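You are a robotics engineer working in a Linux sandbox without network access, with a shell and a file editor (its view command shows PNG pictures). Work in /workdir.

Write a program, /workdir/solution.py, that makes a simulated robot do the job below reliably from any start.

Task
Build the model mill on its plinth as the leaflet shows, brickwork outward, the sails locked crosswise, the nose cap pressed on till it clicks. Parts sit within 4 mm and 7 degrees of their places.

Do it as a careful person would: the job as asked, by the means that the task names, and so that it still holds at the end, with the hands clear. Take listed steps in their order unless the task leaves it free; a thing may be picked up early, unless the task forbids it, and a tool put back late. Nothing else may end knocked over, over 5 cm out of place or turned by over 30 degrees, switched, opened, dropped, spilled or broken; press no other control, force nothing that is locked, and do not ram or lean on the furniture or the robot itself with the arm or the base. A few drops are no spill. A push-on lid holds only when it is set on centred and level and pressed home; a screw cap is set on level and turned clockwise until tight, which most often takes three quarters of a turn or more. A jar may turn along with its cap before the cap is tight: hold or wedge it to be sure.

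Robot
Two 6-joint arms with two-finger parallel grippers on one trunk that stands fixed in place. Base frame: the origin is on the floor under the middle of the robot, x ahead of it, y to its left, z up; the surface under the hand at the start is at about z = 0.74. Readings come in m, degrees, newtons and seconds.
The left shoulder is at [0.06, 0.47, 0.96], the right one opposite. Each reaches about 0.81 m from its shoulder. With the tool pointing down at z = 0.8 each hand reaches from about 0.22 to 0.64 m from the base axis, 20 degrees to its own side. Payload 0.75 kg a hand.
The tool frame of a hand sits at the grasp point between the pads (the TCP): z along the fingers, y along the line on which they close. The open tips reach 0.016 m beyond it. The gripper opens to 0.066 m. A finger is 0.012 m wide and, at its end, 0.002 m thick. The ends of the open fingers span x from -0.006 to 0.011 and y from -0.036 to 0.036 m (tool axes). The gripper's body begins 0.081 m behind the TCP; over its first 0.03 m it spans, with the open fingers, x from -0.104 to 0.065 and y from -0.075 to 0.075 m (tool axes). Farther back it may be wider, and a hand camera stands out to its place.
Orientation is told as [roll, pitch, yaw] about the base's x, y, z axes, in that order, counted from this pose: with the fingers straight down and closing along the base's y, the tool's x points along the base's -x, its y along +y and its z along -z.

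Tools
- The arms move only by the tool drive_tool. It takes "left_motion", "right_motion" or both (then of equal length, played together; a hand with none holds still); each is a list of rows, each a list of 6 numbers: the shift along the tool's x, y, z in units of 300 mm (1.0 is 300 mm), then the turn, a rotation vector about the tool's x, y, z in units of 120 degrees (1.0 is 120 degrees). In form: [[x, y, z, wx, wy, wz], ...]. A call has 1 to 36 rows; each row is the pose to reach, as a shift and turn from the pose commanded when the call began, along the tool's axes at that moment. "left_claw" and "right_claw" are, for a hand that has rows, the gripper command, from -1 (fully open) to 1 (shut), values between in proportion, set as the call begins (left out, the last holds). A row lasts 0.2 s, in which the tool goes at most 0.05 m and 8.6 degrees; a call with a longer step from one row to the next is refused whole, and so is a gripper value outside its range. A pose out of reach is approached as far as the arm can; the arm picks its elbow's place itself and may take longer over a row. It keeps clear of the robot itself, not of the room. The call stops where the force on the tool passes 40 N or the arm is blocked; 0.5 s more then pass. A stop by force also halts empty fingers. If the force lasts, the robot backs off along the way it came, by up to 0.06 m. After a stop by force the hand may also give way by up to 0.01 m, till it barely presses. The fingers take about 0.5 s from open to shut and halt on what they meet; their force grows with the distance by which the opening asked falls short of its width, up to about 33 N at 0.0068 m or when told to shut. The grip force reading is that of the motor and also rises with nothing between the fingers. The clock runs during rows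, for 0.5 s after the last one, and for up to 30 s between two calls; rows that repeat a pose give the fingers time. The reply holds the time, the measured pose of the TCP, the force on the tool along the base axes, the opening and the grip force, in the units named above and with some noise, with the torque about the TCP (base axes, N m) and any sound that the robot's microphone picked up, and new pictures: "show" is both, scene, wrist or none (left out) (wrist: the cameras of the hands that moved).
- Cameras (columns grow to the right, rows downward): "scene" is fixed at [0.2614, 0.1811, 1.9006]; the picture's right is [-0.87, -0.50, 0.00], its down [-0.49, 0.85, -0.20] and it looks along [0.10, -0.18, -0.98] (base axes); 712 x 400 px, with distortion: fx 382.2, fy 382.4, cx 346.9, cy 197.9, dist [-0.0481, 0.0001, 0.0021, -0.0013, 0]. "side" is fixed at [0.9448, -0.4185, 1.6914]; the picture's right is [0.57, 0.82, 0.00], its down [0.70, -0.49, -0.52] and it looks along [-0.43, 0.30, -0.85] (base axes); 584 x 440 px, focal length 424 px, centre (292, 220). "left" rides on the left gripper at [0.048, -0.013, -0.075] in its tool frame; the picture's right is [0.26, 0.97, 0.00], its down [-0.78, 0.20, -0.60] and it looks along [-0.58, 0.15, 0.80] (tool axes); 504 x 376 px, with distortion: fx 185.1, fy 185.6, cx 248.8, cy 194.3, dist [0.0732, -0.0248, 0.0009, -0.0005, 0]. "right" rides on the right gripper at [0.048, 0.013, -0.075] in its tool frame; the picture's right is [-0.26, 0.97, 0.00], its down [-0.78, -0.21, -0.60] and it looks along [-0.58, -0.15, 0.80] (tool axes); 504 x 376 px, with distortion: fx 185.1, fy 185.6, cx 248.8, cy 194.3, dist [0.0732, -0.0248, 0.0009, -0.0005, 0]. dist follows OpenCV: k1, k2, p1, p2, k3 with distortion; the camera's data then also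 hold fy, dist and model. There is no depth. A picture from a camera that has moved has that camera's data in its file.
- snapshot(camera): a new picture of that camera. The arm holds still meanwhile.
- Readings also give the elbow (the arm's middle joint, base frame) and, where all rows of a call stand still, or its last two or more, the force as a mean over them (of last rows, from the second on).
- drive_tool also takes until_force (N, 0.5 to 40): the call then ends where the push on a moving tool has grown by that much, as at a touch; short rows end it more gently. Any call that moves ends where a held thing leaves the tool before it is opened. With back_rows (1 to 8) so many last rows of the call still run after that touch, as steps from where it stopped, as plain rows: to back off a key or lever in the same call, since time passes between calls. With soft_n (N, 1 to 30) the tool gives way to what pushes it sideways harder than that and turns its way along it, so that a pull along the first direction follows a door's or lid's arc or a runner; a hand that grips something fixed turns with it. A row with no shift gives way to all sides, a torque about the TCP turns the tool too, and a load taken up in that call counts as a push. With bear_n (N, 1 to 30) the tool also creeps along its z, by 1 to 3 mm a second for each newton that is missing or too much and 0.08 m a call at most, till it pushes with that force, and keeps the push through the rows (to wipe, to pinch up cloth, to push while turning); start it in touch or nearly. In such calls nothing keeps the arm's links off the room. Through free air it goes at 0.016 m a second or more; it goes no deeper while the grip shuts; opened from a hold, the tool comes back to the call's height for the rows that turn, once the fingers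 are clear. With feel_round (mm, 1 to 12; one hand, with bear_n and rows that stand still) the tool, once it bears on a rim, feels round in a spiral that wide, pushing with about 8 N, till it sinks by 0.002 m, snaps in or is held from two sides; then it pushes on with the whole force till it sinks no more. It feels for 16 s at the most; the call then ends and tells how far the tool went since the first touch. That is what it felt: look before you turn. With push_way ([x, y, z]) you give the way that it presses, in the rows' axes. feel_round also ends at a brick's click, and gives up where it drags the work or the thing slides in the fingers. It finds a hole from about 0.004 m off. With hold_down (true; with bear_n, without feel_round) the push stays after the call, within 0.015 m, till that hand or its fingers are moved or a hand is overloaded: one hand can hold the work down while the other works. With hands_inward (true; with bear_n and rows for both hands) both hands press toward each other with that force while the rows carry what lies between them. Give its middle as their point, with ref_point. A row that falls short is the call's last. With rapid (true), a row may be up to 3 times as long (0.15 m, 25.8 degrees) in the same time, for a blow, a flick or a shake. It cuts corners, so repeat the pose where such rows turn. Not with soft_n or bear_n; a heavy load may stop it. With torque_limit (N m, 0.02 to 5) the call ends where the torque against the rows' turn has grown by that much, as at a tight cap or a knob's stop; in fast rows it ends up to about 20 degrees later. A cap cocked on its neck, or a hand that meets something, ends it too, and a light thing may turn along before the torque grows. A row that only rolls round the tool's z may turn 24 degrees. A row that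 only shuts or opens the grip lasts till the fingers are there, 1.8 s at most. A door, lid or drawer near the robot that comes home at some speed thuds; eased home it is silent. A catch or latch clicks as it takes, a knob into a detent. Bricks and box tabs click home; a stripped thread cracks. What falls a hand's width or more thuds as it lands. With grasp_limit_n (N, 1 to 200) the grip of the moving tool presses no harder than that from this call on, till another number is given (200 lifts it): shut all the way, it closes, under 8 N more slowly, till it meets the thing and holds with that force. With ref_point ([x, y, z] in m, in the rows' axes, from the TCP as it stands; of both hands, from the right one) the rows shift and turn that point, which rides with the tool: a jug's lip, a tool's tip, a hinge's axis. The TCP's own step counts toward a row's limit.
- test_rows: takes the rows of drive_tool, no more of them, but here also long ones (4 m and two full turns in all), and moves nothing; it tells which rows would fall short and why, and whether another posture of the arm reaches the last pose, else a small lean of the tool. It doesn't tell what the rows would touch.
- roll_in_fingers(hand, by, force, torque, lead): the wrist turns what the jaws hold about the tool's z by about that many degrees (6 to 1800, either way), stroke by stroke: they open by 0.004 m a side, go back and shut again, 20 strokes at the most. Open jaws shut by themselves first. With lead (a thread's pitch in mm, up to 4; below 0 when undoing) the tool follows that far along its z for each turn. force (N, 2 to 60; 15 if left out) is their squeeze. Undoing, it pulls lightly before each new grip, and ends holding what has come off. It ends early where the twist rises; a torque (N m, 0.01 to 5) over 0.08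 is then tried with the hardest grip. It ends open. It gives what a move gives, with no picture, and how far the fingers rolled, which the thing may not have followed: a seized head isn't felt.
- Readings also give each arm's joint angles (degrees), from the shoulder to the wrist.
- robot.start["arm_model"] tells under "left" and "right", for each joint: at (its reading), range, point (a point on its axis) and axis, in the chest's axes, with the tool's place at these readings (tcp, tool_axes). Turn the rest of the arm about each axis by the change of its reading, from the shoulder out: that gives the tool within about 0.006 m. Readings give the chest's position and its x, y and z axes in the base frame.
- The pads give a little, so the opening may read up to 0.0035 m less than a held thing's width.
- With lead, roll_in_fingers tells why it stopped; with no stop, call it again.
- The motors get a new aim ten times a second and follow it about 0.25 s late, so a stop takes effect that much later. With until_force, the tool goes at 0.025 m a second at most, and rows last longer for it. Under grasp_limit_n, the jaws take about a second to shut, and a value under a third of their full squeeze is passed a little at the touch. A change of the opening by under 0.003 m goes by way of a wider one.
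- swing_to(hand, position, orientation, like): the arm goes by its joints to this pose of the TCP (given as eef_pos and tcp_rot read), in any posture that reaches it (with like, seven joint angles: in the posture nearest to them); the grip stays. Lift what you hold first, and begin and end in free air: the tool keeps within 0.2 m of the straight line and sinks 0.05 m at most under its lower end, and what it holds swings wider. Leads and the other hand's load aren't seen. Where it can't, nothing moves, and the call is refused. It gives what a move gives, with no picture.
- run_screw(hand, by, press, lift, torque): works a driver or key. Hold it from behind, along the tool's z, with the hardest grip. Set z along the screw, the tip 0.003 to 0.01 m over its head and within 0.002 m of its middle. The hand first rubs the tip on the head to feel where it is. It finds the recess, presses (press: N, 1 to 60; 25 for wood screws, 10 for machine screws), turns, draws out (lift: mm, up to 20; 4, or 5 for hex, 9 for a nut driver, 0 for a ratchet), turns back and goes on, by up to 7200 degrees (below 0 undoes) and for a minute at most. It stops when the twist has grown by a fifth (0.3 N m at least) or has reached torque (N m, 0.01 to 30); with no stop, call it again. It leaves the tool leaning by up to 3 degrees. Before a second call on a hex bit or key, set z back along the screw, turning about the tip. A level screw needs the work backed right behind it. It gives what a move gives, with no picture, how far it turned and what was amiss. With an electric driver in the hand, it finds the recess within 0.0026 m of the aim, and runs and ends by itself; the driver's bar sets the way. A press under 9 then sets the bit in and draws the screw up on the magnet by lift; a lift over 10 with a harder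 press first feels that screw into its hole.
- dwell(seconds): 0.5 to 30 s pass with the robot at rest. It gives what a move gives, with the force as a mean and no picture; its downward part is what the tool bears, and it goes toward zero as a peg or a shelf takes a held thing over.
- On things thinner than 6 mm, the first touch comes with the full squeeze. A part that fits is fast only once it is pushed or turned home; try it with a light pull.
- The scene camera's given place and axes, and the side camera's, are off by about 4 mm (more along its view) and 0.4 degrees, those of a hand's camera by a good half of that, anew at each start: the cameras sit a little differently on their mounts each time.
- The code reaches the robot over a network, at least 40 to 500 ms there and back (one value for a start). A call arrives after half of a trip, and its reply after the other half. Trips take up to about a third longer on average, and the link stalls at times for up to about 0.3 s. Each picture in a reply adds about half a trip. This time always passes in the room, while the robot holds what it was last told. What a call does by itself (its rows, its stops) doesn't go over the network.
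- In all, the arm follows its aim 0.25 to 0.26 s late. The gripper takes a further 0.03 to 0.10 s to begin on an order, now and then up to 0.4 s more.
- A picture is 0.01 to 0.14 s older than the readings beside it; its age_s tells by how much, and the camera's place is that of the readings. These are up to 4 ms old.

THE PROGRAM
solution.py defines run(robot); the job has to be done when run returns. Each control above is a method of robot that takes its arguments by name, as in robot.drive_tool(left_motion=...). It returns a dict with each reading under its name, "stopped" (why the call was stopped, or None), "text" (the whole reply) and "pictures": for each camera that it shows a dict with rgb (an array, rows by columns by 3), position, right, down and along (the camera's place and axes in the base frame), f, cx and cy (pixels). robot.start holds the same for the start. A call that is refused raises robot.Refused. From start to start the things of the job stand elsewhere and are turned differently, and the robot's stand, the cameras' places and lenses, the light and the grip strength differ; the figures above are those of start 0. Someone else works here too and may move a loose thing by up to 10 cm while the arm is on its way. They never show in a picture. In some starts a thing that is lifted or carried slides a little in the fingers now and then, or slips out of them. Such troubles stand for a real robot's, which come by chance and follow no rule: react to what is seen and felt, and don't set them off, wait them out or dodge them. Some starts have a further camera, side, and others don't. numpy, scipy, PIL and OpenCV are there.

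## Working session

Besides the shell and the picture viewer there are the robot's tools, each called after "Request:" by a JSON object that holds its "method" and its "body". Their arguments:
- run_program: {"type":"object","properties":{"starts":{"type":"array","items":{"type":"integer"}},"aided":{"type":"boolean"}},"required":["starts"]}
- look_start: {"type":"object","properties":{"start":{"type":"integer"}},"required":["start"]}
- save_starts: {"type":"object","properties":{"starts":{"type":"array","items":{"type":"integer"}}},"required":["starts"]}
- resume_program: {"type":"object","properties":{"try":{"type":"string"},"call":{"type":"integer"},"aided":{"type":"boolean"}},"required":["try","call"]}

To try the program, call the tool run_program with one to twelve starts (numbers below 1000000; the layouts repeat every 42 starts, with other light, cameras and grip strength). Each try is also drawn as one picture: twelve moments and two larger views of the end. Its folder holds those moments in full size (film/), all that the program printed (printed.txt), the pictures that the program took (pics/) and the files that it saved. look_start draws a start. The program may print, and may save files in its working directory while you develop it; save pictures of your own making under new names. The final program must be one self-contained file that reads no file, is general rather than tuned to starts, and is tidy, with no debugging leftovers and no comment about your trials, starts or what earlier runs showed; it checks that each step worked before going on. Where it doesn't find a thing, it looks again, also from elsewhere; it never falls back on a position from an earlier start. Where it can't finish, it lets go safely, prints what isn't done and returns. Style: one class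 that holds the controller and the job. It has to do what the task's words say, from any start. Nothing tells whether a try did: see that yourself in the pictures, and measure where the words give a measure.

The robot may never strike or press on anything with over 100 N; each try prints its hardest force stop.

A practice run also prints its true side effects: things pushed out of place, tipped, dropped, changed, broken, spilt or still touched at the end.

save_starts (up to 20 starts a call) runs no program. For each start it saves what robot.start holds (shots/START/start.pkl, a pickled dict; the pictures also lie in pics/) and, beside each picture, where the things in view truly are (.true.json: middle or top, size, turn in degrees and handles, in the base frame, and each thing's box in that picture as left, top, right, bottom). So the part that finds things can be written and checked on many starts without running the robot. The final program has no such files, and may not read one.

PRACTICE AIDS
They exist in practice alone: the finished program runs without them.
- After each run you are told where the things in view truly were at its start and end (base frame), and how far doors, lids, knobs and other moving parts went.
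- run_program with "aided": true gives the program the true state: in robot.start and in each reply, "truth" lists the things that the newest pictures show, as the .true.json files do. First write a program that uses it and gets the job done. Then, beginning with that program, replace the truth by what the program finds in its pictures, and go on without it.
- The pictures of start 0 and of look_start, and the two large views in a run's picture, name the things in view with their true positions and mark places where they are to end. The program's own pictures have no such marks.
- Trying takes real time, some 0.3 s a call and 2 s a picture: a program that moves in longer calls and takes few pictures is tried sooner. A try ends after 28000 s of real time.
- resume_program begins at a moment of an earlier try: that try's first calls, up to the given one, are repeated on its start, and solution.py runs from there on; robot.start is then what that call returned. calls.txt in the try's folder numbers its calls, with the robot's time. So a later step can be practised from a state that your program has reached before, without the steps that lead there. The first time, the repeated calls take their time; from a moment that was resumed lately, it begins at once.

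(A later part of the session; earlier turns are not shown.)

```bash
cd /workdir && cat src/c_pictures.py && cat dev/arm.py && cat dev/kin.py
```

```text
# ---------------------------------------------------------------- pictures

DIRECTIONS = 8
CONTRAST = np.array([[0.33, 0.34, 0.33], [0.8, -0.8, 0], [0.4, 0.4, -0.8]], np.float32)


def view_of(picture):
    """A picture with its lens, as brightness and two colour differences."""
    rgb = np.asarray(picture["rgb"], np.float32)
    return Record(rgb=rgb, image=rgb @ CONTRAST.T, size=np.array(rgb.shape[1::-1]), distances=None, tints={},
                  focal=np.array([picture["f"], picture.get("fy", picture["f"])]),
                  centre=np.array([picture["cx"], picture["cy"]]) + PIXEL_ORIGIN,
                  distortion=np.array(picture.get("dist", np.zeros(5)), float))


def project(view, points):
    """Pixels of points given in the camera's axes; those out of sight land far outside."""
    depth = np.maximum(points[..., 2], 1e-4)
    x, y = points[..., 0] / depth, points[..., 1] / depth
    k1, k2, p1, p2, _ = view.distortion
    square = np.minimum(x * x + y * y, 3.2)
    gain = 1 + k1 * square + k2 * square * square
    x, y = np.clip(x, -4, 4), np.clip(y, -4, 4)
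    bent = [x * gain + 2 * p1 * x * y + p2 * (square + 2 * x * x), y * gain + p1 * (square + 2 * y * y) + 2 * p2 * x * y]
    return np.stack(bent, -1) * view.focal + view.centre


def in_picture(view, pixels, border=3):
    return ((pixels > border) & (pixels < view.size - 1 - border)).all(-1)


def sample(image, pixels, method=cv2.INTER_LINEAR):
    grid = pixels.reshape(len(pixels), -1, 2).astype(np.float32)
    values = cv2.remap(image, grid, None, method, borderMode=cv2.BORDER_REPLICATE)
    return values.reshape(pixels.shape[:-1] + image.shape[2:])


def visible_edges(view, model, frame, blockers=(), most=260):
    """Points on the model's edges that the camera sees; poses are in the camera's axes."""
    eye = inverse(frame)[:3, 3]
    sight = unit(eye - model.points)
    first, second = np.sum(model.first * sight, 1), np.sum(model.second * sight, 1)
    outline = (first > 0) != (second > 0)
    facing = np.minimum(first, second)
    chosen = np.nonzero(outline | (model.kind == SHARP) & (facing > 0.1) | (model.kind == DRAWN) & (facing > 0.25))[0]
    points = carry(frame, model.points[chosen])
    pixels = project(view, points)
    seen = in_picture(view, pixels) & (points[:, 2] > 0.01)
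    blockers = [(model, frame), *blockers]
    centres = np.array([carry(at, other.centre) for other, at in blockers])
    nearest = np.clip(unit(points) @ centres.T, 0, np.linalg.norm(points, axis=1, keepdims=True))
    passing = np.linalg.norm(unit(points)[:, None] * nearest[..., None] - centres, axis=2)
    for (other, at), distance in zip(blockers, passing.T):
        doubt = seen & (distance < other.radius)
        if doubt.any():
            seen[doubt] = ~hides(other, at, np.zeros(3), points[doubt])
    chosen, points, pixels = chosen[seen], points[seen], pixels[seen]
    stride = project(view, points + model.along[chosen] @ frame[:3, :3].T * model.step[chosen, None]) - pixels
    lengths = np.linalg.norm(stride, axis=1)
    gap = max(2.5, lengths.sum() / most)
    few = np.nonzero(np.diff(np.floor(np.r_[0, np.cumsum(lengths)] / gap)))[0]
    chosen, points, pixels = chosen[few], points[few], pixels[few]
    normals = unit(stride[few])[:, ::-1] * [1, -1]
    outward = (model.first[chosen] + model.second[chosen]) @ frame[:3, :3].T
    normals[np.sum((project(view, points + outward * 1e-4) - pixels) * normals, 1) < 0] *= -1
    return Record(points=model.points[chosen], pixels=pixels, normals=normals, outline=outline[chosen],
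                  chosen=chosen,  # DEV
                  crease=~outline[chosen] & (model.kind[chosen] == SHARP), length=lengths.sum())


def edge_rates(view, edges, frame):
    """Pixels by which each edge point moves along its normal for a twist of the model."""
    points = carry(frame, edges.points)
    pixels = project(view, points)
    slope = np.stack([np.sum((project(view, points + axis * 1e-6) - pixels) * edges.normals, 1) * 1e6
                      for axis in frame[:3, :3].T], 1)
    return np.c_[slope, np.cross(edges.points, slope)]


def find_edges(view, edges, reach, tint=None):
    """The three best steps in colour along each edge point's normal: offsets (pixels) and qualities."""
    offsets = np.arange(-2 * reach - 3, 2 * reach + 4) / 2
    across = edges.pixels[:, None] + offsets[:, None] * edges.normals[:, None]
    along = edges.normals[:, None, ::-1] * [1, -1]
    profile = sum(sample(view.image, across + along * side, cv2.INTER_CUBIC) for side in (-1, 0, 1)) / 3
    steps = np.linalg.norm(profile[:, 3:] + profile[:, 2:-1] - profile[:, 1:-2] - profile[:, :-3], axis=2) / 2
    before, here, after = steps[:, :-2], steps[:, 1:-1], steps[:, 2:]
    peak = (here > before) & (here >= after) & (here > 1.6)
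    where = offsets[2:-3] + 0.25 + 0.25 * (before - after) / np.minimum(before - 2 * here + after, -1e-6) * peak
    strength = here / (profile[:, 2:-3, 0] + 25)
    quality = peak * strength ** 2 / (strength ** 2 + np.where(edges.crease, 0.035, 0.06)[:, None] ** 2)
    if tint is not None:
        inside = sample(tint, edges.pixels[:, None] + (where[..., None] - 1.6) * edges.normals[:, None])
        quality = quality * np.where((edges.outline | edges.crease)[:, None], 0.12 + 0.88 * inside, 1)
    best = np.argsort(-quality * np.exp(-0.5 * (where / reach) ** 2), axis=1)[:, :3]
    return np.take_along_axis(where, best, 1), np.take_along_axis(quality, best, 1)


def edge_distances(view):
    """For each direction and pixel, the distance to the nearest edge that faces that way."""
    if view.distances is None:
        smooth = cv2.GaussianBlur(view.image, (0, 0), 0.6)
        dx, dy = (cv2.Scharr(smooth, -1, *order, scale=1 / 32) for order in ((1, 0), (0, 1)))
        xx, yy, xy = (dx * dx).sum(2), (dy * dy).sum(2), (dx * dy).sum(2)
        angle = 0.5 * np.arctan2(2 * xy, xx - yy)
        size = np.sqrt(xx + yy)
        thin = cv2.Canny(*[(20 * size * part(angle)).astype(np.int16) for part in (np.cos, np.sin)], 25, 40, L2gradient=True)
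        edge = (thin > 0) & (size > 0.024 * (smooth[..., 0] + 25))
        turns = angle * DIRECTIONS / np.pi
        facing = [np.abs((turns - k + DIRECTIONS / 2) % DIRECTIONS - DIRECTIONS / 2) < 0.95 for k in range(DIRECTIONS)]
        view.distances = np.stack([cv2.distanceTransform(np.uint8(~(edge & way)), cv2.DIST_L2, 3) for way in facing])
    return view.distances


def look_up(view, maps, pixels, *layer):
    column, row = np.moveaxis(np.clip(np.rint(pixels), 0, view.size - 1).astype(int), -1, 0)
    return maps[(*layer, row, column)]


def edge_support(view, edges, pixels, tolerance, tint=None):
    """How well (0 to 1) the picture bears out each edge point if it lay at the given pixels."""
    direction = np.rint(np.arctan2(edges.normals[:, 1], edges.normals[:, 0]) * DIRECTIONS / np.pi).astype(int) % DIRECTIONS
    support = np.maximum(1 - look_up(view, edge_distances(view), pixels, direction) / tolerance, 0)
    if tint is not None:
        inside = look_up(view, tint, pixels - edges.normals * (1 + 0.25 * tolerance))
        support = support * np.where(edges.outline | edges.crease, 0.15 + 0.85 * inside, 1)
    return support


PIXEL_ORIGIN = 0.0
from kin import *
SIDE={'left':1.,'right':-1.}
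L1=np.hypot(.3,.05955);AL=np.arctan2(.05955,.3);L2=.3;L3=.1998
def rz(a):
    a=np.asarray(a,float);c,s=np.cos(a),np.sin(a);R=np.zeros(a.shape+(3,3));R[...,0,0]=R[...,1,1]=c;R[...,1,0]=s;R[...,0,1]=-s;R[...,2,2]=1;return R
def ry(a):
    a=np.asarray(a,float);c,s=np.cos(a),np.sin(a);R=np.zeros(a.shape+(3,3));R[...,0,0]=R[...,2,2]=c;R[...,0,2]=s;R[...,2,0]=-s;R[...,1,1]=1;return R
def fk(h,q):
    S=np.array([.06,.47*SIDE[h],.96]);A=rz(q[0])@ry(q[1]);B=A@ry(q[2]);C=B@rz(q[3])@ry(q[4])@rz(q[5])
    return T(C,S+A@[.05955,0,.3]+B[:,2]*L2+C[:,2]*L3)
def ik(h,G):
    W=G[:3,3]-L3*G[:3,2]-[.06,.47*SIDE[h],.96];d=np.linalg.norm(W)
    if d>L1+L2-.002:return None
    a=np.arctan2(W[1],W[0]);e=np.arctan2(np.hypot(*W[:2]),W[2])
    p1=e-np.arccos((L1**2+d*d-L2**2)/(2*L1*d));p2=e+np.arccos((L2**2+d*d-L1**2)/(2*L2*d))
    M=(rz(a)@ry(p2)).T@G[:3,:3]
    return np.array([a,p1-AL,p2-p1+AL,np.arctan2(M[1,2],M[0,2]),np.arccos(M[2,2]),np.arctan2(M[2,1],-M[2,0])])
def qread(r,h): s=-SIDE[h];return np.radians(np.array(r[h+'_joint angles'])[[0,1,3,4,5,6]])*[s,1,1,s,1,s]
def ok(q): return q is not None and np.radians(20)<q[4]<np.radians(122) and abs(q[5])<2.95 and abs(q[3])<2.9 and q[1]<np.radians(68.5)
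def toolR(az,tilt,spin=0): return rv([0,0,np.radians(az)])@rv([0,-np.radians(tilt),0])@R0@rv([0,0,np.radians(spin)])
BODY=np.array([[x,y,z] for x in(-.104,.065) for y in(-.075,.075) for z in(-.081,-.16)]+[[x,y,.016] for x in(-.006,.011) for y in(-.036,.036)])
HOME={'left':T(R0,[.28,.42,1.0]),'right':T(R0,[.28,-.42,1.0])}
def up(G,z): G=G.copy();G[2,3]=max(z,G[2,3]);return G
class Drv:
    def __init__(s,robot): s.r=robot;s.cmd={};s.log=[('start',None,None,None,robot.start)];s.last=robot.start
    def swing(s,h,G):
        s.last=s.r.swing_to(hand=h,position=G[:3,3].tolist(),orientation=R2rpy(G[:3,:3]).tolist());s.cmd[h]=G;s.log.append(('swing',h,G,None,s.last))
    def snap(s,c,name='snap'): s.last=s.r.snapshot(camera=c);s.log.append((name,c,s.cmd.get(c),None,s.last));return s.last
    def line(s,h,*Gs,hold=0,claw=None,step=.048,name='',**kw):
        P=[];A=s.cmd[h]
        for G in Gs:
            w=Rot.from_matrix(G[:3,:3]@A[:3,:3].T).as_rotvec();d=G[:3,3]-A[:3,3]
            n=int(max(np.linalg.norm(d)/step,np.degrees(np.linalg.norm(w))/8))+1
            P+=[T(rv(w*k/n)@A[:3,:3],A[:3,3]+d*k/n) for k in range(1,n+1)];A=G
        P+=[A]*hold
        if not all(ok(ik(h,G)) for G in P): print('unreachable',name);return None
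        while P:
            C=s.cmd[h];rows=[]
            for G in P[:36]:
                D=inv(C)@G;r=np.r_[D[:3,3]/.3,np.degrees(Rot.from_matrix(D[:3,:3]).as_rotvec())/120]
                if np.abs(r).max()>1:break
                rows.append(r.tolist())
            done=P[:len(rows)];s.cmd[h]=done[-1];P=P[len(rows):]
            k=dict(kw) if not P else {}
            if claw is not None:k[h+'_claw']=claw
            s.last=s.r.drive_tool(**{h+'_motion':rows},**k);s.log.append((name,h,s.cmd[h],done,s.last))
            if s.last['stopped']:print('STOP',s.last['stopped']);s.cmd[h]=toolT(s.last,h);break
        return s.last
    def save(s): pickle.dump(s.log,open('log.pkl','wb'))
def views(D,h,name,P,ztop,specs,clear=.83):
    for az,tilt,spin in specs:
        R=toolR(az,tilt,spin)
        for d in np.arange(.02,.2,.005):
            G=T(R,np.array(P)-d*R[:,2]-.012*R[:,0]);B=BODY@R.T+G[:3,3]
            if B[8:,2].min()>ztop+.012 and B[:8,2].min()>clear:break
        D.line(h,up(D.cmd[h],.855),up(G,.855),G,hold=1,show='wrist',name=name)
if __name__=='__main__':
    for s in range(3):
        d=start(s)
        for h in SIDE: print(np.degrees(ik(h,toolT(d,h))-qread(d,h)),fk(h,qread(d,h))[:3,3]-d[h+'_eef_pos'])
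def jac(h,q):
    S=np.array([.06,.47*SIDE[h],.96]);R1=rz(q[0]);A=R1@ry(q[1]);B=A@ry(q[2]);B2=B@rz(q[3]);C=B2@ry(q[4])@rz(q[5]);E=S+A@[.05955,0,.3];W=E+B[:,2]*L2
    return np.array([R1[:,2],R1[:,1],R1[:,1],B[:,2],B2[:,1],C[:,2]]),np.array([S,S,E,W,W,W]),A,B,C
def torque(h,q):
    ax,P,A,B,C=jac(h,q);com=[(1,.79,P[1]+A@[.01,0,.2]),(2,.32,P[2]+B[:,2]*.1),(3,.41,P[2]+B[:,2]*.25),(4,.12,P[4]+C[:,2]*.047),(5,.6,P[4]+C@[-.015,0,.115])]
    return np.array([sum(np.cross(c-P[j],[0,0,-9.81*m])@ax[j] for k,m,c in com if k>=j) for j in range(6)])
import numpy as np
from scipy.spatial.transform import Rotation as Rot
R0=np.diag([-1.,1,-1])
def rv(v): return Rot.from_rotvec(v).as_matrix()
def T(R=np.eye(3),p=(0,0,0)):
    M=np.eye(4);M[:3,:3]=R;M[:3,3]=p;return M
def rpy2R(o): return Rot.from_euler('xyz',o,degrees=True).as_matrix()@R0
def R2rpy(R): return Rot.from_matrix(R@R0).as_euler('xyz',degrees=True)
class Arm:
    def __init__(s,m):
        s.at=np.radians(m['at']);s.pt=np.array(m['point'])+[0,0,.96];s.ax=np.array(m['axis']);s.rng=np.radians(m['range'])
        A=np.array(m['tool_axes']).T;u,_,v=np.linalg.svd(A)
        s.T0=T(u@v,np.array(m['tcp'])+[0,0,.96])
    def fk(s,q,jac=False):
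        M=np.eye(4);P=[];A=[]
        for i in range(7):
            P.append(M[:3,:3]@s.pt[i]+M[:3,3]);A.append(M[:3,:3]@s.ax[i])
            R=rv(s.ax[i]*(q[i]-s.at[i]));M=M@T(R,s.pt[i]-R@s.pt[i])
        M=M@s.T0
        if jac:
            A=np.array(A);return M,np.vstack([np.cross(A,M[:3,3]-np.array(P)).T,A.T])
        return M
    def ik(s,G,q=None):
        q=s.at.copy() if q is None else q.copy()
        for i in range(80):
            M,J=s.fk(q,True)
            e=np.r_[G[:3,3]-M[:3,3],Rot.from_matrix(G[:3,:3]@M[:3,:3].T).as_rotvec()]
            if np.abs(e).max()<1e-4:return q
            d=J.T@np.linalg.solve(J@J.T+1e-4*np.eye(6),e);d*=min(1,.3/np.abs(d).max())
            q=np.clip(q+d,s.rng[:,0],s.rng[:,1])
        return None
import cv2,pickle,json,glob
def proj(c,P):
    d=np.asarray(P,float)-np.array(c['position'])
    x=d@np.array(c['right']);y=d@np.array(c['down']);z=d@np.array(c['along'])
    x=x/z;y=y/z
    if 'dist' in c:
        k1,k2,p1,p2,k3=c['dist'];r=x*x+y*y;g=1+k1*r+k2*r*r
        x,y=x*g+2*p1*x*y+p2*(r+2*x*x),y*g+p1*(r+2*y*y)+2*p2*x*y
    return np.stack([c['f']*x+c['cx'],c.get('fy',c['f'])*y+c['cy']],-1)
def ray(c,uv):
    K=np.array([[c['f'],0,c['cx']],[0,c.get('fy',c['f']),c['cy']],[0,0,1]])
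    p=cv2.undistortPoints(np.array(uv,float).reshape(-1,1,2),K,np.array(c.get('dist',np.zeros(5)),float)).reshape(-1,2)
    d=p[:,:1]*c['right']+p[:,1:]*c['down']+np.array(c['along']);return d/np.linalg.norm(d,axis=1,keepdims=True)
def tri(obs):
    A=np.zeros((3,3));b=np.zeros(3)
    for c,uv in obs:
        d=ray(c,uv)[0];P=np.eye(3)-np.outer(d,d);A+=P;b+=P@c['position']
    return np.linalg.solve(A,b)
def start(s): return pickle.load(open(f'/workdir/shots/{s}/start.pkl','rb'))
def camT(c):
    u,_,v=np.linalg.svd(np.array([c['right'],c['down'],c['along']]).T);return T(u@v,c['position'])
def toolT(r,h): return T(rpy2R(r[h+'_tcp_rot']),r[h+'_eef_pos'])
def truth(s):
    D={}
    for f in glob.glob(f'/workdir/shots/{s}/pics/*.true.json'):
        for t in json.load(open(f))['things']:
            t.pop('box',None);D[json.dumps(t)]=t
    return list(D.values())
inv=np.linalg.inv
np.set_printoptions(precision=4,suppress=True,linewidth=160)
```

```bash
cd /workdir && cat dev/dims.py && cat dev/dims.json && cat dev/ba.py
```

```text
import sys,os,json
exec(open('/workdir/src/a_geometry.py').read());exec(open('/workdir/src/c_pictures.py').read())
DIM=json.load(open('/workdir/dev/dims.json')) if os.path.exists('/workdir/dev/dims.json') else {}
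INIT={}
def build(name,D):
    def d(k,v):
        k=k if '.' in k else name.rstrip('0123456789')+'.'+k
        INIT[k]=v;return D.get(k,v)
    four=range(0,360,90)
    n=name.rstrip('0123456789')
    if n=='board':
        S=[box((d('x0',-170),d('x1',170)),(d('y0',-420),d('y1',420)),(-11,0))]
        S+=[moved(box(d('wl',44),d('ww',15),(0,d('wh',12))),-105,170+50*i,-30) for i in range(4)]
        S+=[moved(box(d('rl',52),d('rw',13),(0,d('rh',10))),-95,-250-45*i) for i in range(4)]
        S+=[moved(box(d('ox',26),d('oy',40),(0,d('oh',13))),135,65),moved(box(d('fx',14),d('fy',34),(0,d('fh',12))),135,-40)]
        S+=[moved(box(d('sx',24),d('sy',30),(0,d('sh',11))),d('spx',-105),d('spy',390))]
        S+=[moved(box((d('st0',76),d('st1',86)),d('stl',100),(0,d('sth',8))),10,yaw=a) for a in four]
        S+=[moved(box(d('bx',30),d('by',8),(0,d('bh',12))),d('bpx',35),y) for y in(d('bpy',-260),d('bpy2',-360))]
        S+=[moved(turned((d('pd',5.5),0),(d('pd',5.5),d('ph',8))),x,y) for x,y in((d('p1x',122),d('p1y',-308)),(d('p2x',-125),d('p2y',45)))]
        return S,[(rectangle((d('l0',-165),d('l1',-147)),d('lw',110),2,0.3),Z)]
    if n=='plinth':
        S=[box(d('w',150),d('w',150),(-d('h',16),0))]+[moved(box((d('p0',36),d('p1',43)),(d('p0',36),d('p1',43)),(0,d('ph',35))),yaw=a) for a in four]
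        M=[(moved(rectangle((d('s0',35.5),d('s1',42.5)),d('sl',34),2,0),yaw=a),Z) for a in four]
        M+=[(rectangle((d('k0',-62),d('k1',-49)),d('kw',20),2,0),Z),(rectangle((d('b0',-74),d('b1',-62)),d('bw',28),2,0.2),Z)]
        return S,M
    if n=='wall':
        S=[box(d('l',71),d('t',6),(0,d('h',50))),box(d('tl',32),6,(d('h',50)-61,0))]
        if name=='wall2':M=[(rectangle(d('dw',22),(d('d0',8),d('d1',40)),1,-3),-Y)]
        else:M=[(rectangle(d('ww',24),(d('w0',18),d('w1',38)),1,-3),-Y)]
        return S,M
    if n=='rail':
        l=d('l',108);t=d('t',4);h=d('h',23);w=d('pw',5)
        S=[box(l,t,(0,d('b',5))),box(l,t,(d('u',19),h)),box(d('tl',40),t,(h-32,0))]
        S+=[moved(box(w,t,(d('b',5),d('u',19))),(l-w)/8*k) for k in range(-4,5)]
        return S,[]
    if n=='deck':
        p=d('p',24);h=d('ph',16);c=d('pc',1);t=d('t',10)
        S=[box(d('w',132),d('w',132),(-t,0)),np.vstack([box(p,p,(0,h-d('pcz',1.5))),box(p-2*c,p-2*c,(1,h))]),box(d('u',70),d('u',70),(h-34,-t))]
        return S,[(moved(rectangle((d('s0',55.5),d('s1',60.5)),d('sl',42),2,0),yaw=a),Z) for a in four]
    if n in('wide','medium','narrow'):
        w={'wide':58,'medium':52,'narrow':46}[n];p=d('st.p',24);h=d('st.h',40);c=d('st.pc',1);a,b=d('a',w),d('b',w-6);H=d('st.H',55)
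        S=[turned((a,0),(b,h),sides=8),np.vstack([box(p,p,(h,H-d('st.pcz',1.5))),box(p-2*c,p-2*c,(h+1,H))])]
        r=rectangle(d('st.ww',7),(d('st.w0',16),d('st.w1',27)),0,0);r[:,0]=(a+(b-a)*r[:,2]/h)/2+.3
        return S,[(moved(r,yaw=a),moved(X,yaw=a)) for a in four]
    if n=='head':
        h=d('h',32);l=d('x0',28)
        rod=turned((d('sd',6),-l),(d('sd',6),-d('se',85)+2),(d('sd',6)-2,-d('se',85)))[:,[2,0,1]]+[0,0,d('sz',22)]
        S=[box((-l,d('x1',26)),d('w',40),(0,h)),box((d('x1',26),d('te',66)),d('tw',12),(d('t0',14),d('t1',28))),rod]
        return S,[(rectangle(d('kl',24),d('kw',11),2,h),Z),(rectangle((d('f0',37),d('f1',61)),d('fw',5),2,d('t1',28)),Z)]
    if n=='roof':
        h=d('h',27)
        S=[prism(mirrored([(d('w',23),0),(d('w',23),d('z1',4)),(d('w2',12),d('z2',21)),(0,h)]),0,d('l',54)),box(d('tl',22),d('tw',10),(h-39,0))]
        return S,[]
    if n=='fantail':
        t=d('t',4);h=d('h',36)
        S=[prism(mirrored([(d('w0',11),d('z0',2)),(d('w1',18.5),d('z1',11)),(d('w1',18.5),d('z2',25)),(d('w3',7.7),h)]),1,t),box(d('tl',22),t,(h-47,d('z0',2)))]
        return S,[]
    if n=='step':
        h=d('h',15);w=d('w',32)
        S=[box((-14,14),w,(0,d('h1',7))),box((d('x1',-2),14),w,(d('h1',7),h)),box((d('p0',-5),d('p1',7)),d('pw',19),(h-25,0))]
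        return S,[]
    if n in('dark','light'):
        w=d('sail.w',8);t=d('sail.t',6);g=d('sail.g',8.5);L=d('sail.L',85);e=d('sail.e',3);et=d('sail.et',3);k=d('sail.k',25)
        arm=np.vstack([box((g,k),2*w,2*t),box((L-.01,L),2*e,2*et)[4:]])
        s=1 if n=='light' else -1
        cloth=box((d('sail.c0',27),d('sail.c1',84.5)),(2,d('sail.cw',26)),(d('sail.cz0',-1),d('sail.cz1',1)))
        hh=d('hub',16);hd=d('sail.hd',15)
        S=[arm,moved(arm,yaw=180),cloth,moved(cloth,yaw=180),box(2*g,2*w,sorted((d('nz',0),s*d('mz',6)))),turned((hd,s*5),(hd,s*hh))]
        return S,[(circle(d('sail.hole',7.5),s*hh),s*Z),(circle(d('sail.hole',7.5),d('nz',0)),-s*Z)]
    if n=='ring':
        w=d('d',16);h=d('h',12);c=d('c',1)
        return [turned((w-2*c,0),(w,c),(w,h-c),(w-2*c,h))],[(circle(d('hole',7.5),h),Z),(circle(d('hole',7.5),0),-Z)]
    if n=='cap':
        w=d('d',18);h=d('h',22)
        return [turned((w,0),(w,d('h1',17)),(d('d2',14),d('h2',20.5)),(d('d3',7),h))],[]
    if n=='finger':
        zt=d('zt',16);y=d('y',0);sl=d('sl',7.5)
        def I(x,z): return (x,y+sl*(16-z)/72,z)
        def P(x,z,t): return [I(x,z),(x,t,z)]
        T=d('T',27);kx,kz,kr=d('kx',15.5),d('kz',-50),d('kr',7.3)
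        S=[np.array(P(d('a',-3),zt,d('t0',2))+P(d('b',7),zt,d('t0',2))+P(d('c',18.6),-40,d('t1',20))+P(d('e',-21),-53,d('t2',22))+P(d('e2',-18.8),-57,d('t2',22))+P(12,-57,22)),
           np.array(sum([P(kx+kr*np.cos(a),kz+kr*np.sin(a),T) for a in np.arange(16)*np.pi/8],[])),
           np.array(sum([P(x,z,d('T2',29)) for x in(d('x0',-17),d('x1',18)) for z in(-57,-69)],[]))]
        M=[(np.array([I(d('i0',-18.6),d('i1',-53.4)),I(d('i2',1.1),d('i3',-.5)),I(d('i4',9.2),d('i5',-41)),I(d('i6',15.5),d('i7',-50)),I(d('i8',14),d('i1',-53.4))]),-Y)]
        if name=='finger1': S=[s*[1,-1,1] for s in S];M=[(m*[1,-1,1],-n) for m,n in M]
        return S,M
def corners(name,D):
    S,M=build(name,D);return np.vstack(S+[m for m,_ in M])*MM
NAMES=['board','plinth']+[f'wall{i}' for i in range(4)]+[f'rail{i}' for i in range(4)]+'deck wide medium narrow head roof fantail step dark light ring cap finger0 finger1'.split()
def models(D): return {n:shape(*build(n,D),pitch=4 if n=='board' else 1.5) for n in NAMES}
def draw(view,scene,sc=3,crop=None,dots=False):
    o=cv2.resize((255*(view.rgb[...,::-1]/255)**.75).astype(np.uint8),None,fx=sc,fy=sc,interpolation=cv2.INTER_CUBIC)
    for i,(m,f) in enumerate(scene):
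        e=visible_edges(view,m,f,scene[:i]+scene[i+1:],most=2000)
        for p,ol in zip(e.pixels,e.outline):cv2.circle(o,tuple(np.rint(((p+.5)*sc-.5)*16).astype(int).tolist()),14,(255,0,255) if ol else (255,255,0),-1,cv2.LINE_AA,4)
    if crop:o=o[int(crop[1]*sc):int(crop[3]*sc),int(crop[0]*sc):int(crop[2]*sc)]
    return o
def montage(I,cols,out):
    h=max(i.shape[0] for i in I);w=max(i.shape[1] for i in I);O=np.zeros((h*((len(I)+cols-1)//cols),w*cols,3),np.uint8)
    for k,i in enumerate(I):O[k//cols*h:k//cols*h+i.shape[0],k%cols*w:k%cols*w+i.shape[1]]=i
    cv2.imwrite(out,O)
{"board.x0": -169.744, "board.x1": 169.713, "board.y0": -419.553, "board.y1": 419.749, "board.wl": 51.591, "board.ww": 17.768, "board.wh": 11.791, "board.rl": 51.806, "board.rw": 15.981, "board.rh": 8.817, "board.ox": 27.747, "board.oy": 42.022, "board.oh": 13.0, "board.fx": 17.767, "board.fy": 33.689, "board.fh": 10.978, "board.sx": 20.165, "board.sy": 31.795, "board.sh": 12.395, "board.spx": -105.386, "board.spy": 384.853, "board.st0": 75.743, "board.st1": 85.333, "board.stl": 96.971, "board.sth": 8.011, "board.bpy": -255.044, "board.bpy2": -355.128, "board.bx": 27.436, "board.by": 7.593, "board.bh": 11.945, "board.bpx": 31.156, "board.p1x": 121.042, "board.p1y": -305.704, "board.p2x": -123.215, "board.p2y": 48.783, "board.p3y": -50.0, "board.pd": 3.898, "board.ph": 6.958, "board.l0": -161.264, "board.l1": -146.921, "board.lw": 110.013, "plinth.w": 149.796, "plinth.h": 15.748, "plinth.p0": 36.274, "plinth.p1": 42.956, "plinth.ph": 47.052, "plinth.s0": 35.755, "plinth.s1": 42.218, "plinth.sl": 40.679, "plinth.k0": -64.327, "plinth.k1": -52.625, "plinth.kw": 20.705, "plinth.b0": -74.71, "plinth.b1": -64.371, "plinth.bw": 30.139, "wall.l": 71.0, "wall.t": 5.935, "wall.h": 49.419, "wall.tl": 32.37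, "wall.ww": 20.374, "wall.w0": 15.008, "wall.w1": 36.969, "wall.dw": 21.011, "wall.d0": 9.273, "wall.d1": 42.218, "rail.l": 108.0, "rail.t": 3.924, "rail.h": 23.0, "rail.pw": 5.108, "rail.tl": 41.655, "deck.p": 24.111, "deck.ph": 18.29, "deck.pc": 1.382, "deck.t": 7.782, "deck.w": 132.0, "deck.pcz": 3.653, "deck.u": 69.976, "deck.s0": 56.893, "deck.s1": 61.31, "deck.sl": 40.882, "st.p": 23.938, "st.h": 36.874, "st.pc": 0.899, "wide.a": 57.833, "wide.b": 51.87, "st.H": 55.0, "st.pcz": 2.75, "st.ww": 6.374, "st.w0": 13.45, "st.w1": 23.916, "medium.a": 51.749, "medium.b": 46.111, "narrow.a": 45.851, "narrow.b": 39.961, "head.h": 31.837, "head.l": 51.24, "head.sd": 6.0, "head.se": 83.0, "head.sz": 22.0, "head.w": 39.744, "head.te": 69.759, "head.tw": 11.804, "head.t0": 12.027, "head.t1": 22.821, "head.kl": 24.683, "head.kw": 10.745, "head.f0": 43.555, "head.f1": 64.206, "head.fw": 4.661, "roof.h": 27.874, "roof.w": 22.83, "roof.z1": 9.439, "roof.w2": 14.82, "roof.z2": 21.069, "roof.l": 53.894, "roof.tl": 22.0, "roof.tw": 10.0, "fantail.t": 3.757, "fantail.h": 36.552, "fantail.w0": 12.262, "fantail.z0": -0.631, "fantail.w1": 18.443, "fantail.z1": 12.07, "fantail.z2": 25.699, "fantail.w3": 7.668, "fantail.tl": 21.92, "step.h": 13.964, "step.w": 31.766, "step.h1": 6.876, "step.x1": -1.919, "step.p0": -4.451, "step.p1": 3.62, "step.pw": 19.121, "dark.hub": 16.581, "dark.nz": -0.061, "dark.mz": 5.0, "light.hub": 16.669, "light.nz": 0.125, "light.mz": 5.0, "ring.d": 15.274, "ring.h": 10.293, "ring.c": -0.035, "ring.hole": 6.689, "cap.d": 17.359, "cap.h": 18.75, "cap.h1": 14.967, "cap.d2": 13.217, "cap.h2": 16.759, "cap.d3": 6.304, "rail.b": 3.027, "rail.u": 18.559, "head.x0": 27.828, "head.x1": 25.883, "sail.et": 1.874, "sail.t": 4.958, "sail.w": 7.947, "sail.g": 8.435, "sail.L":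 88.016, "sail.e": 2.48, "sail.k": 22.418, "sail.c0": 27.497, "sail.c1": 86.624, "sail.cw": 27.022, "sail.cz0": -1.0, "sail.cz1": 1.0, "sail.hd": 15.592, "sail.hole": 6.821, "finger.zt": 17.156, "finger.y": -0.203, "finger.sl": 7.322, "finger.T": 25.891, "finger.kx": 18.913, "finger.kz": -48.481, "finger.kr": 8.974, "finger.a": -1.087, "finger.t0": 1.424, "finger.b": 9.04, "finger.c": 20.186, "finger.t1": 27.071, "finger.e": -19.906, "finger.t2": 21.95, "finger.e2": -27.489, "finger.x0": -18.263, "finger.x1": 19.38, "finger.T2": 32.092, "finger.i0": -16.734, "finger.i1": -53.99, "finger.i2": 2.781, "finger.i3": -0.535, "finger.i4": 10.956, "finger.i5": -41.747, "finger.i6": 20.208, "finger.i7": -51.58, "finger.i8": 19.102}from dims import *
import pickle
def run(active,sched,starts=(513,),free_dims=True,fn='/workdir/tmp/ba.pkl',psig={},fixed=(),quiet=False):
    pics,P,MT=pickle.load(open(fn,'rb'));models(DIM)
    use=[p for p in pics if p['start'] in starts]
    for p in use:p['v']=view_of(p['r']['pictures'][p['h']])
    P0={k:v.copy() for k,v in P.items()};D0={k:DIM.get(k,INIT[k]) for k in INIT}
    FIX={'wall.l':71,'rail.l':108,'deck.w':132,'st.H':55}
    for reach,s in sched:
        M=models(DIM);keys=list(INIT);dV={}
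        for n in active:
            c=corners(n,DIM);dV[n]={}
            for j,k in enumerate(keys):
                if k.split('.')[0] not in(n.rstrip('0123456789'),'st','sail'):continue
                g=(corners(n,{**DIM,k:DIM.get(k,INIT[k])+1e-3})-c)*1e3
                if np.abs(g).max()>0 and k not in FIX and k not in fixed and free_dims:dV[n][j]=g
        nd=len(keys);ix={k:nd+6*i for i,k in enumerate(list(P)+list(MT)+list(range(len(use))))};N=nd+6*len(ix)
        H=np.zeros((N,N));b=np.zeros(N);st={n:[] for n in active}
        def prior(k,e,sg): i=np.arange(6)+ix[k];H[i,i]+=1/sg**2;b[i]+=e/sg**2
        for j,k in enumerate(keys):H[j,j]+=1/2**2;b[j]+=(D0[k]-DIM.get(k,INIT[k]))/2**2
        for k in P:prior(k,twist_between(P[k],P0[k]),psig.get(k,spread(.1,.15)))
        for k in MT:prior(k,np.zeros(6),spread(2,.3))
        off={k:np.median([twist_between(p['C0'],p['C']) for p in use if (p['start'],p['h'])==k]or[np.zeros(6)],0) for k in MT}
        for i,p in enumerate(use):
            h=p['h'];mk=(p['start'],h);v=p['v'];g=p['r'][h+'_finger_gap']/2;m=inverse(MT[mk])
            prior(i,twist_between(p['C'],nudged(p['C0'],off[mk])),spread(3,1))
            sc={k:(M[k],inverse(p['C'])@P[k]) for k in P};sc['finger0']=(M['finger0'],m@pose(Y*g));sc['finger1']=(M['finger1'],m@pose(-Y*g))
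            p['H']=np.zeros((6,6));p['w']={}
            for n in active:
                mod,f=sc[n];e=visible_edges(v,mod,f,[sc[k] for k in sc if k!=n],most=400)
                if len(e.points)<8:continue
                d,q=find_edges(v,e,reach);w=q*np.exp(-.5*(d/s)**2);w=w/(w.sum(1,keepdims=True)+.15);W=w.sum(1);r=(w*d).sum(1)/(W+1e-9)
                J=edge_rates(v,e,f);a,bb,sh=[x[e.chosen] for x in mod.source]
                Jd=[np.sum((g_[a]*(1-sh)+g_[bb]*sh)*J[:,:3],1) for g_ in dV[n].values()]
                Jc=-J@adjoint(inverse(f));R6=np.arange(6)
                if n.startswith('finger'):JJ=np.column_stack([Jc]+Jd);I=np.r_[ix[mk]+R6,list(dV[n])].astype(int)
                else:JJ=np.column_stack([J,Jc]+Jd);I=np.r_[ix[n]+R6,ix[i]+R6,list(dV[n])].astype(int);p['H']+=Jc.T@(Jc*W[:,None])
                k=W/max(s,.7)**2*.3*np.where(e.crease,.4,1)
                H[np.ix_(I,I)]+=JJ.T@(JJ*k[:,None]);b[I]+=JJ.T@(k*r);st[n].append((len(W),W.sum(),(W*r*r).sum()));p['w'][n]=(len(W),W.mean())
        x=np.linalg.solve(H,b)*1.4
        for j,k in enumerate(keys):DIM[k]=round(DIM.get(k,INIT[k])+x[j],3)
        for k in P:P[k]=nudged(P[k],x[ix[k]:ix[k]+6])
        for k in MT:MT[k]=nudged(MT[k],x[ix[k]:ix[k]+6])
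        for i,p in enumerate(use):p['C']=nudged(p['C'],x[ix[i]:ix[i]+6])
    print(' '.join(f'{n}:{(t:=np.sum(st[n],0))[1]/t[0]:.2f}/{np.sqrt(t[2]/t[1]):.2f}' for n in active if st[n]))
    sd=np.sqrt(np.diag(np.linalg.inv(H)))
    if not quiet:
      last=None
      for j,k in enumerate(keys):
        if any(j in dV[n] for n in active):
            a,c=k.split('.')
            print(('' if a==last else '\n'+a+': ')+f'{c}={DIM[k]:.1f}'+('?' if sd[j]>.5 else ''),end=' ');last=a
      print()
    for k in active:
        if k in psig:print(k,(P[k][:3,3]*1e3).round(1),Rotation.from_matrix(P[k][:3,:3]).as_euler('xyz',degrees=True).round(1))
    for p in use:del p['v']
    pickle.dump((pics,P,MT),open(fn,'wb'));json.dump(DIM,open('/workdir/dev/dims.json','w'))
def getpic(pics,a):
    a,s=(a.split(':')+['513'])[:2];return [p for p in pics if p['name'].endswith('_'+a) and p['start']==int(s)][0]
def ortho(p,F,xr,yr,res,grid=10):
    v=view_of(p['r']['pictures'][p['h']]);Xs,Ys=np.meshgrid(np.arange(xr[1],xr[0],-res),np.arange(yr[1],yr[0],-res),indexing='ij')
    uv=project(v,carry(inverse(p['C'])@F,np.stack([Xs,Ys,Xs*0],-1)*MM));o=sample(v.rgb,uv,cv2.INTER_CUBIC)*in_picture(v,uv)[...,None]
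    o=(255*(np.clip(o,0,255)[...,::-1]/255)**.75).astype(np.uint8).copy()
    for x in range(xr[0]//grid*grid,xr[1],grid):
        for y in range(yr[0]//grid*grid,yr[1],grid):cv2.circle(o,(int((yr[1]-y)/res),int((xr[1]-x)/res)),1,(0,0,255) if x%50==0 and y%50==0 else(0,255,255),-1)
    return o
def coarse(sel,names,off=None,sig0=spread(3,1)):
    fn='/workdir/tmp/ba.pkl';pics,P,MT=pickle.load(open(fn,'rb'));M=models(DIM);rng=np.random.default_rng(0)
    off={k:np.median([twist_between(p['C0'],p['C']) for p in pics if (p['start'],p['h'])==k],0) for k in MT}
    for p in pics:
        if not sel(p):continue
        h=p['h'];v=view_of(p['r']['pictures'][h]);g=p['r'][h+'_finger_gap']/2;m=inverse(MT[p['start'],h]);C=nudged(p['C0'],off[p['start'],h])
        F=[(M['finger0'],m@pose(Y*g)),(M['finger1'],m@pose(-Y*g))];sig=np.diag(sig0**2)
        sc=[(M[k],inverse(C)@P[k]) for k in names]
        E=[visible_edges(v,m,f,sc[:i]+sc[i+1:]+F,most=120) for i,(m,f) in enumerate(sc)]
        pts=np.vstack([carry(f,e.points) for e,(m,f) in zip(E,sc)]);e=Record(normals=np.vstack([e.normals for e in E]));m=np.zeros(6)
        for tol,n in((6,1000),(5,400),(4,400),(3,400),(2,400),(2,400),(2,400)):
            tw=rng.multivariate_normal(m,sig,n);tw[0]=m
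            s=edge_support(v,e,project(v,(pts[None]-tw[:,None,:3])@rotation(tw[:,3:])),tol).mean(1)
            b=np.argsort(-s)[:25];m=tw[b[0]];sig=np.cov(tw[b].T)
        p['C']=nudged(C,m)
    pickle.dump((pics,P,MT),open(fn,'wb'))
```

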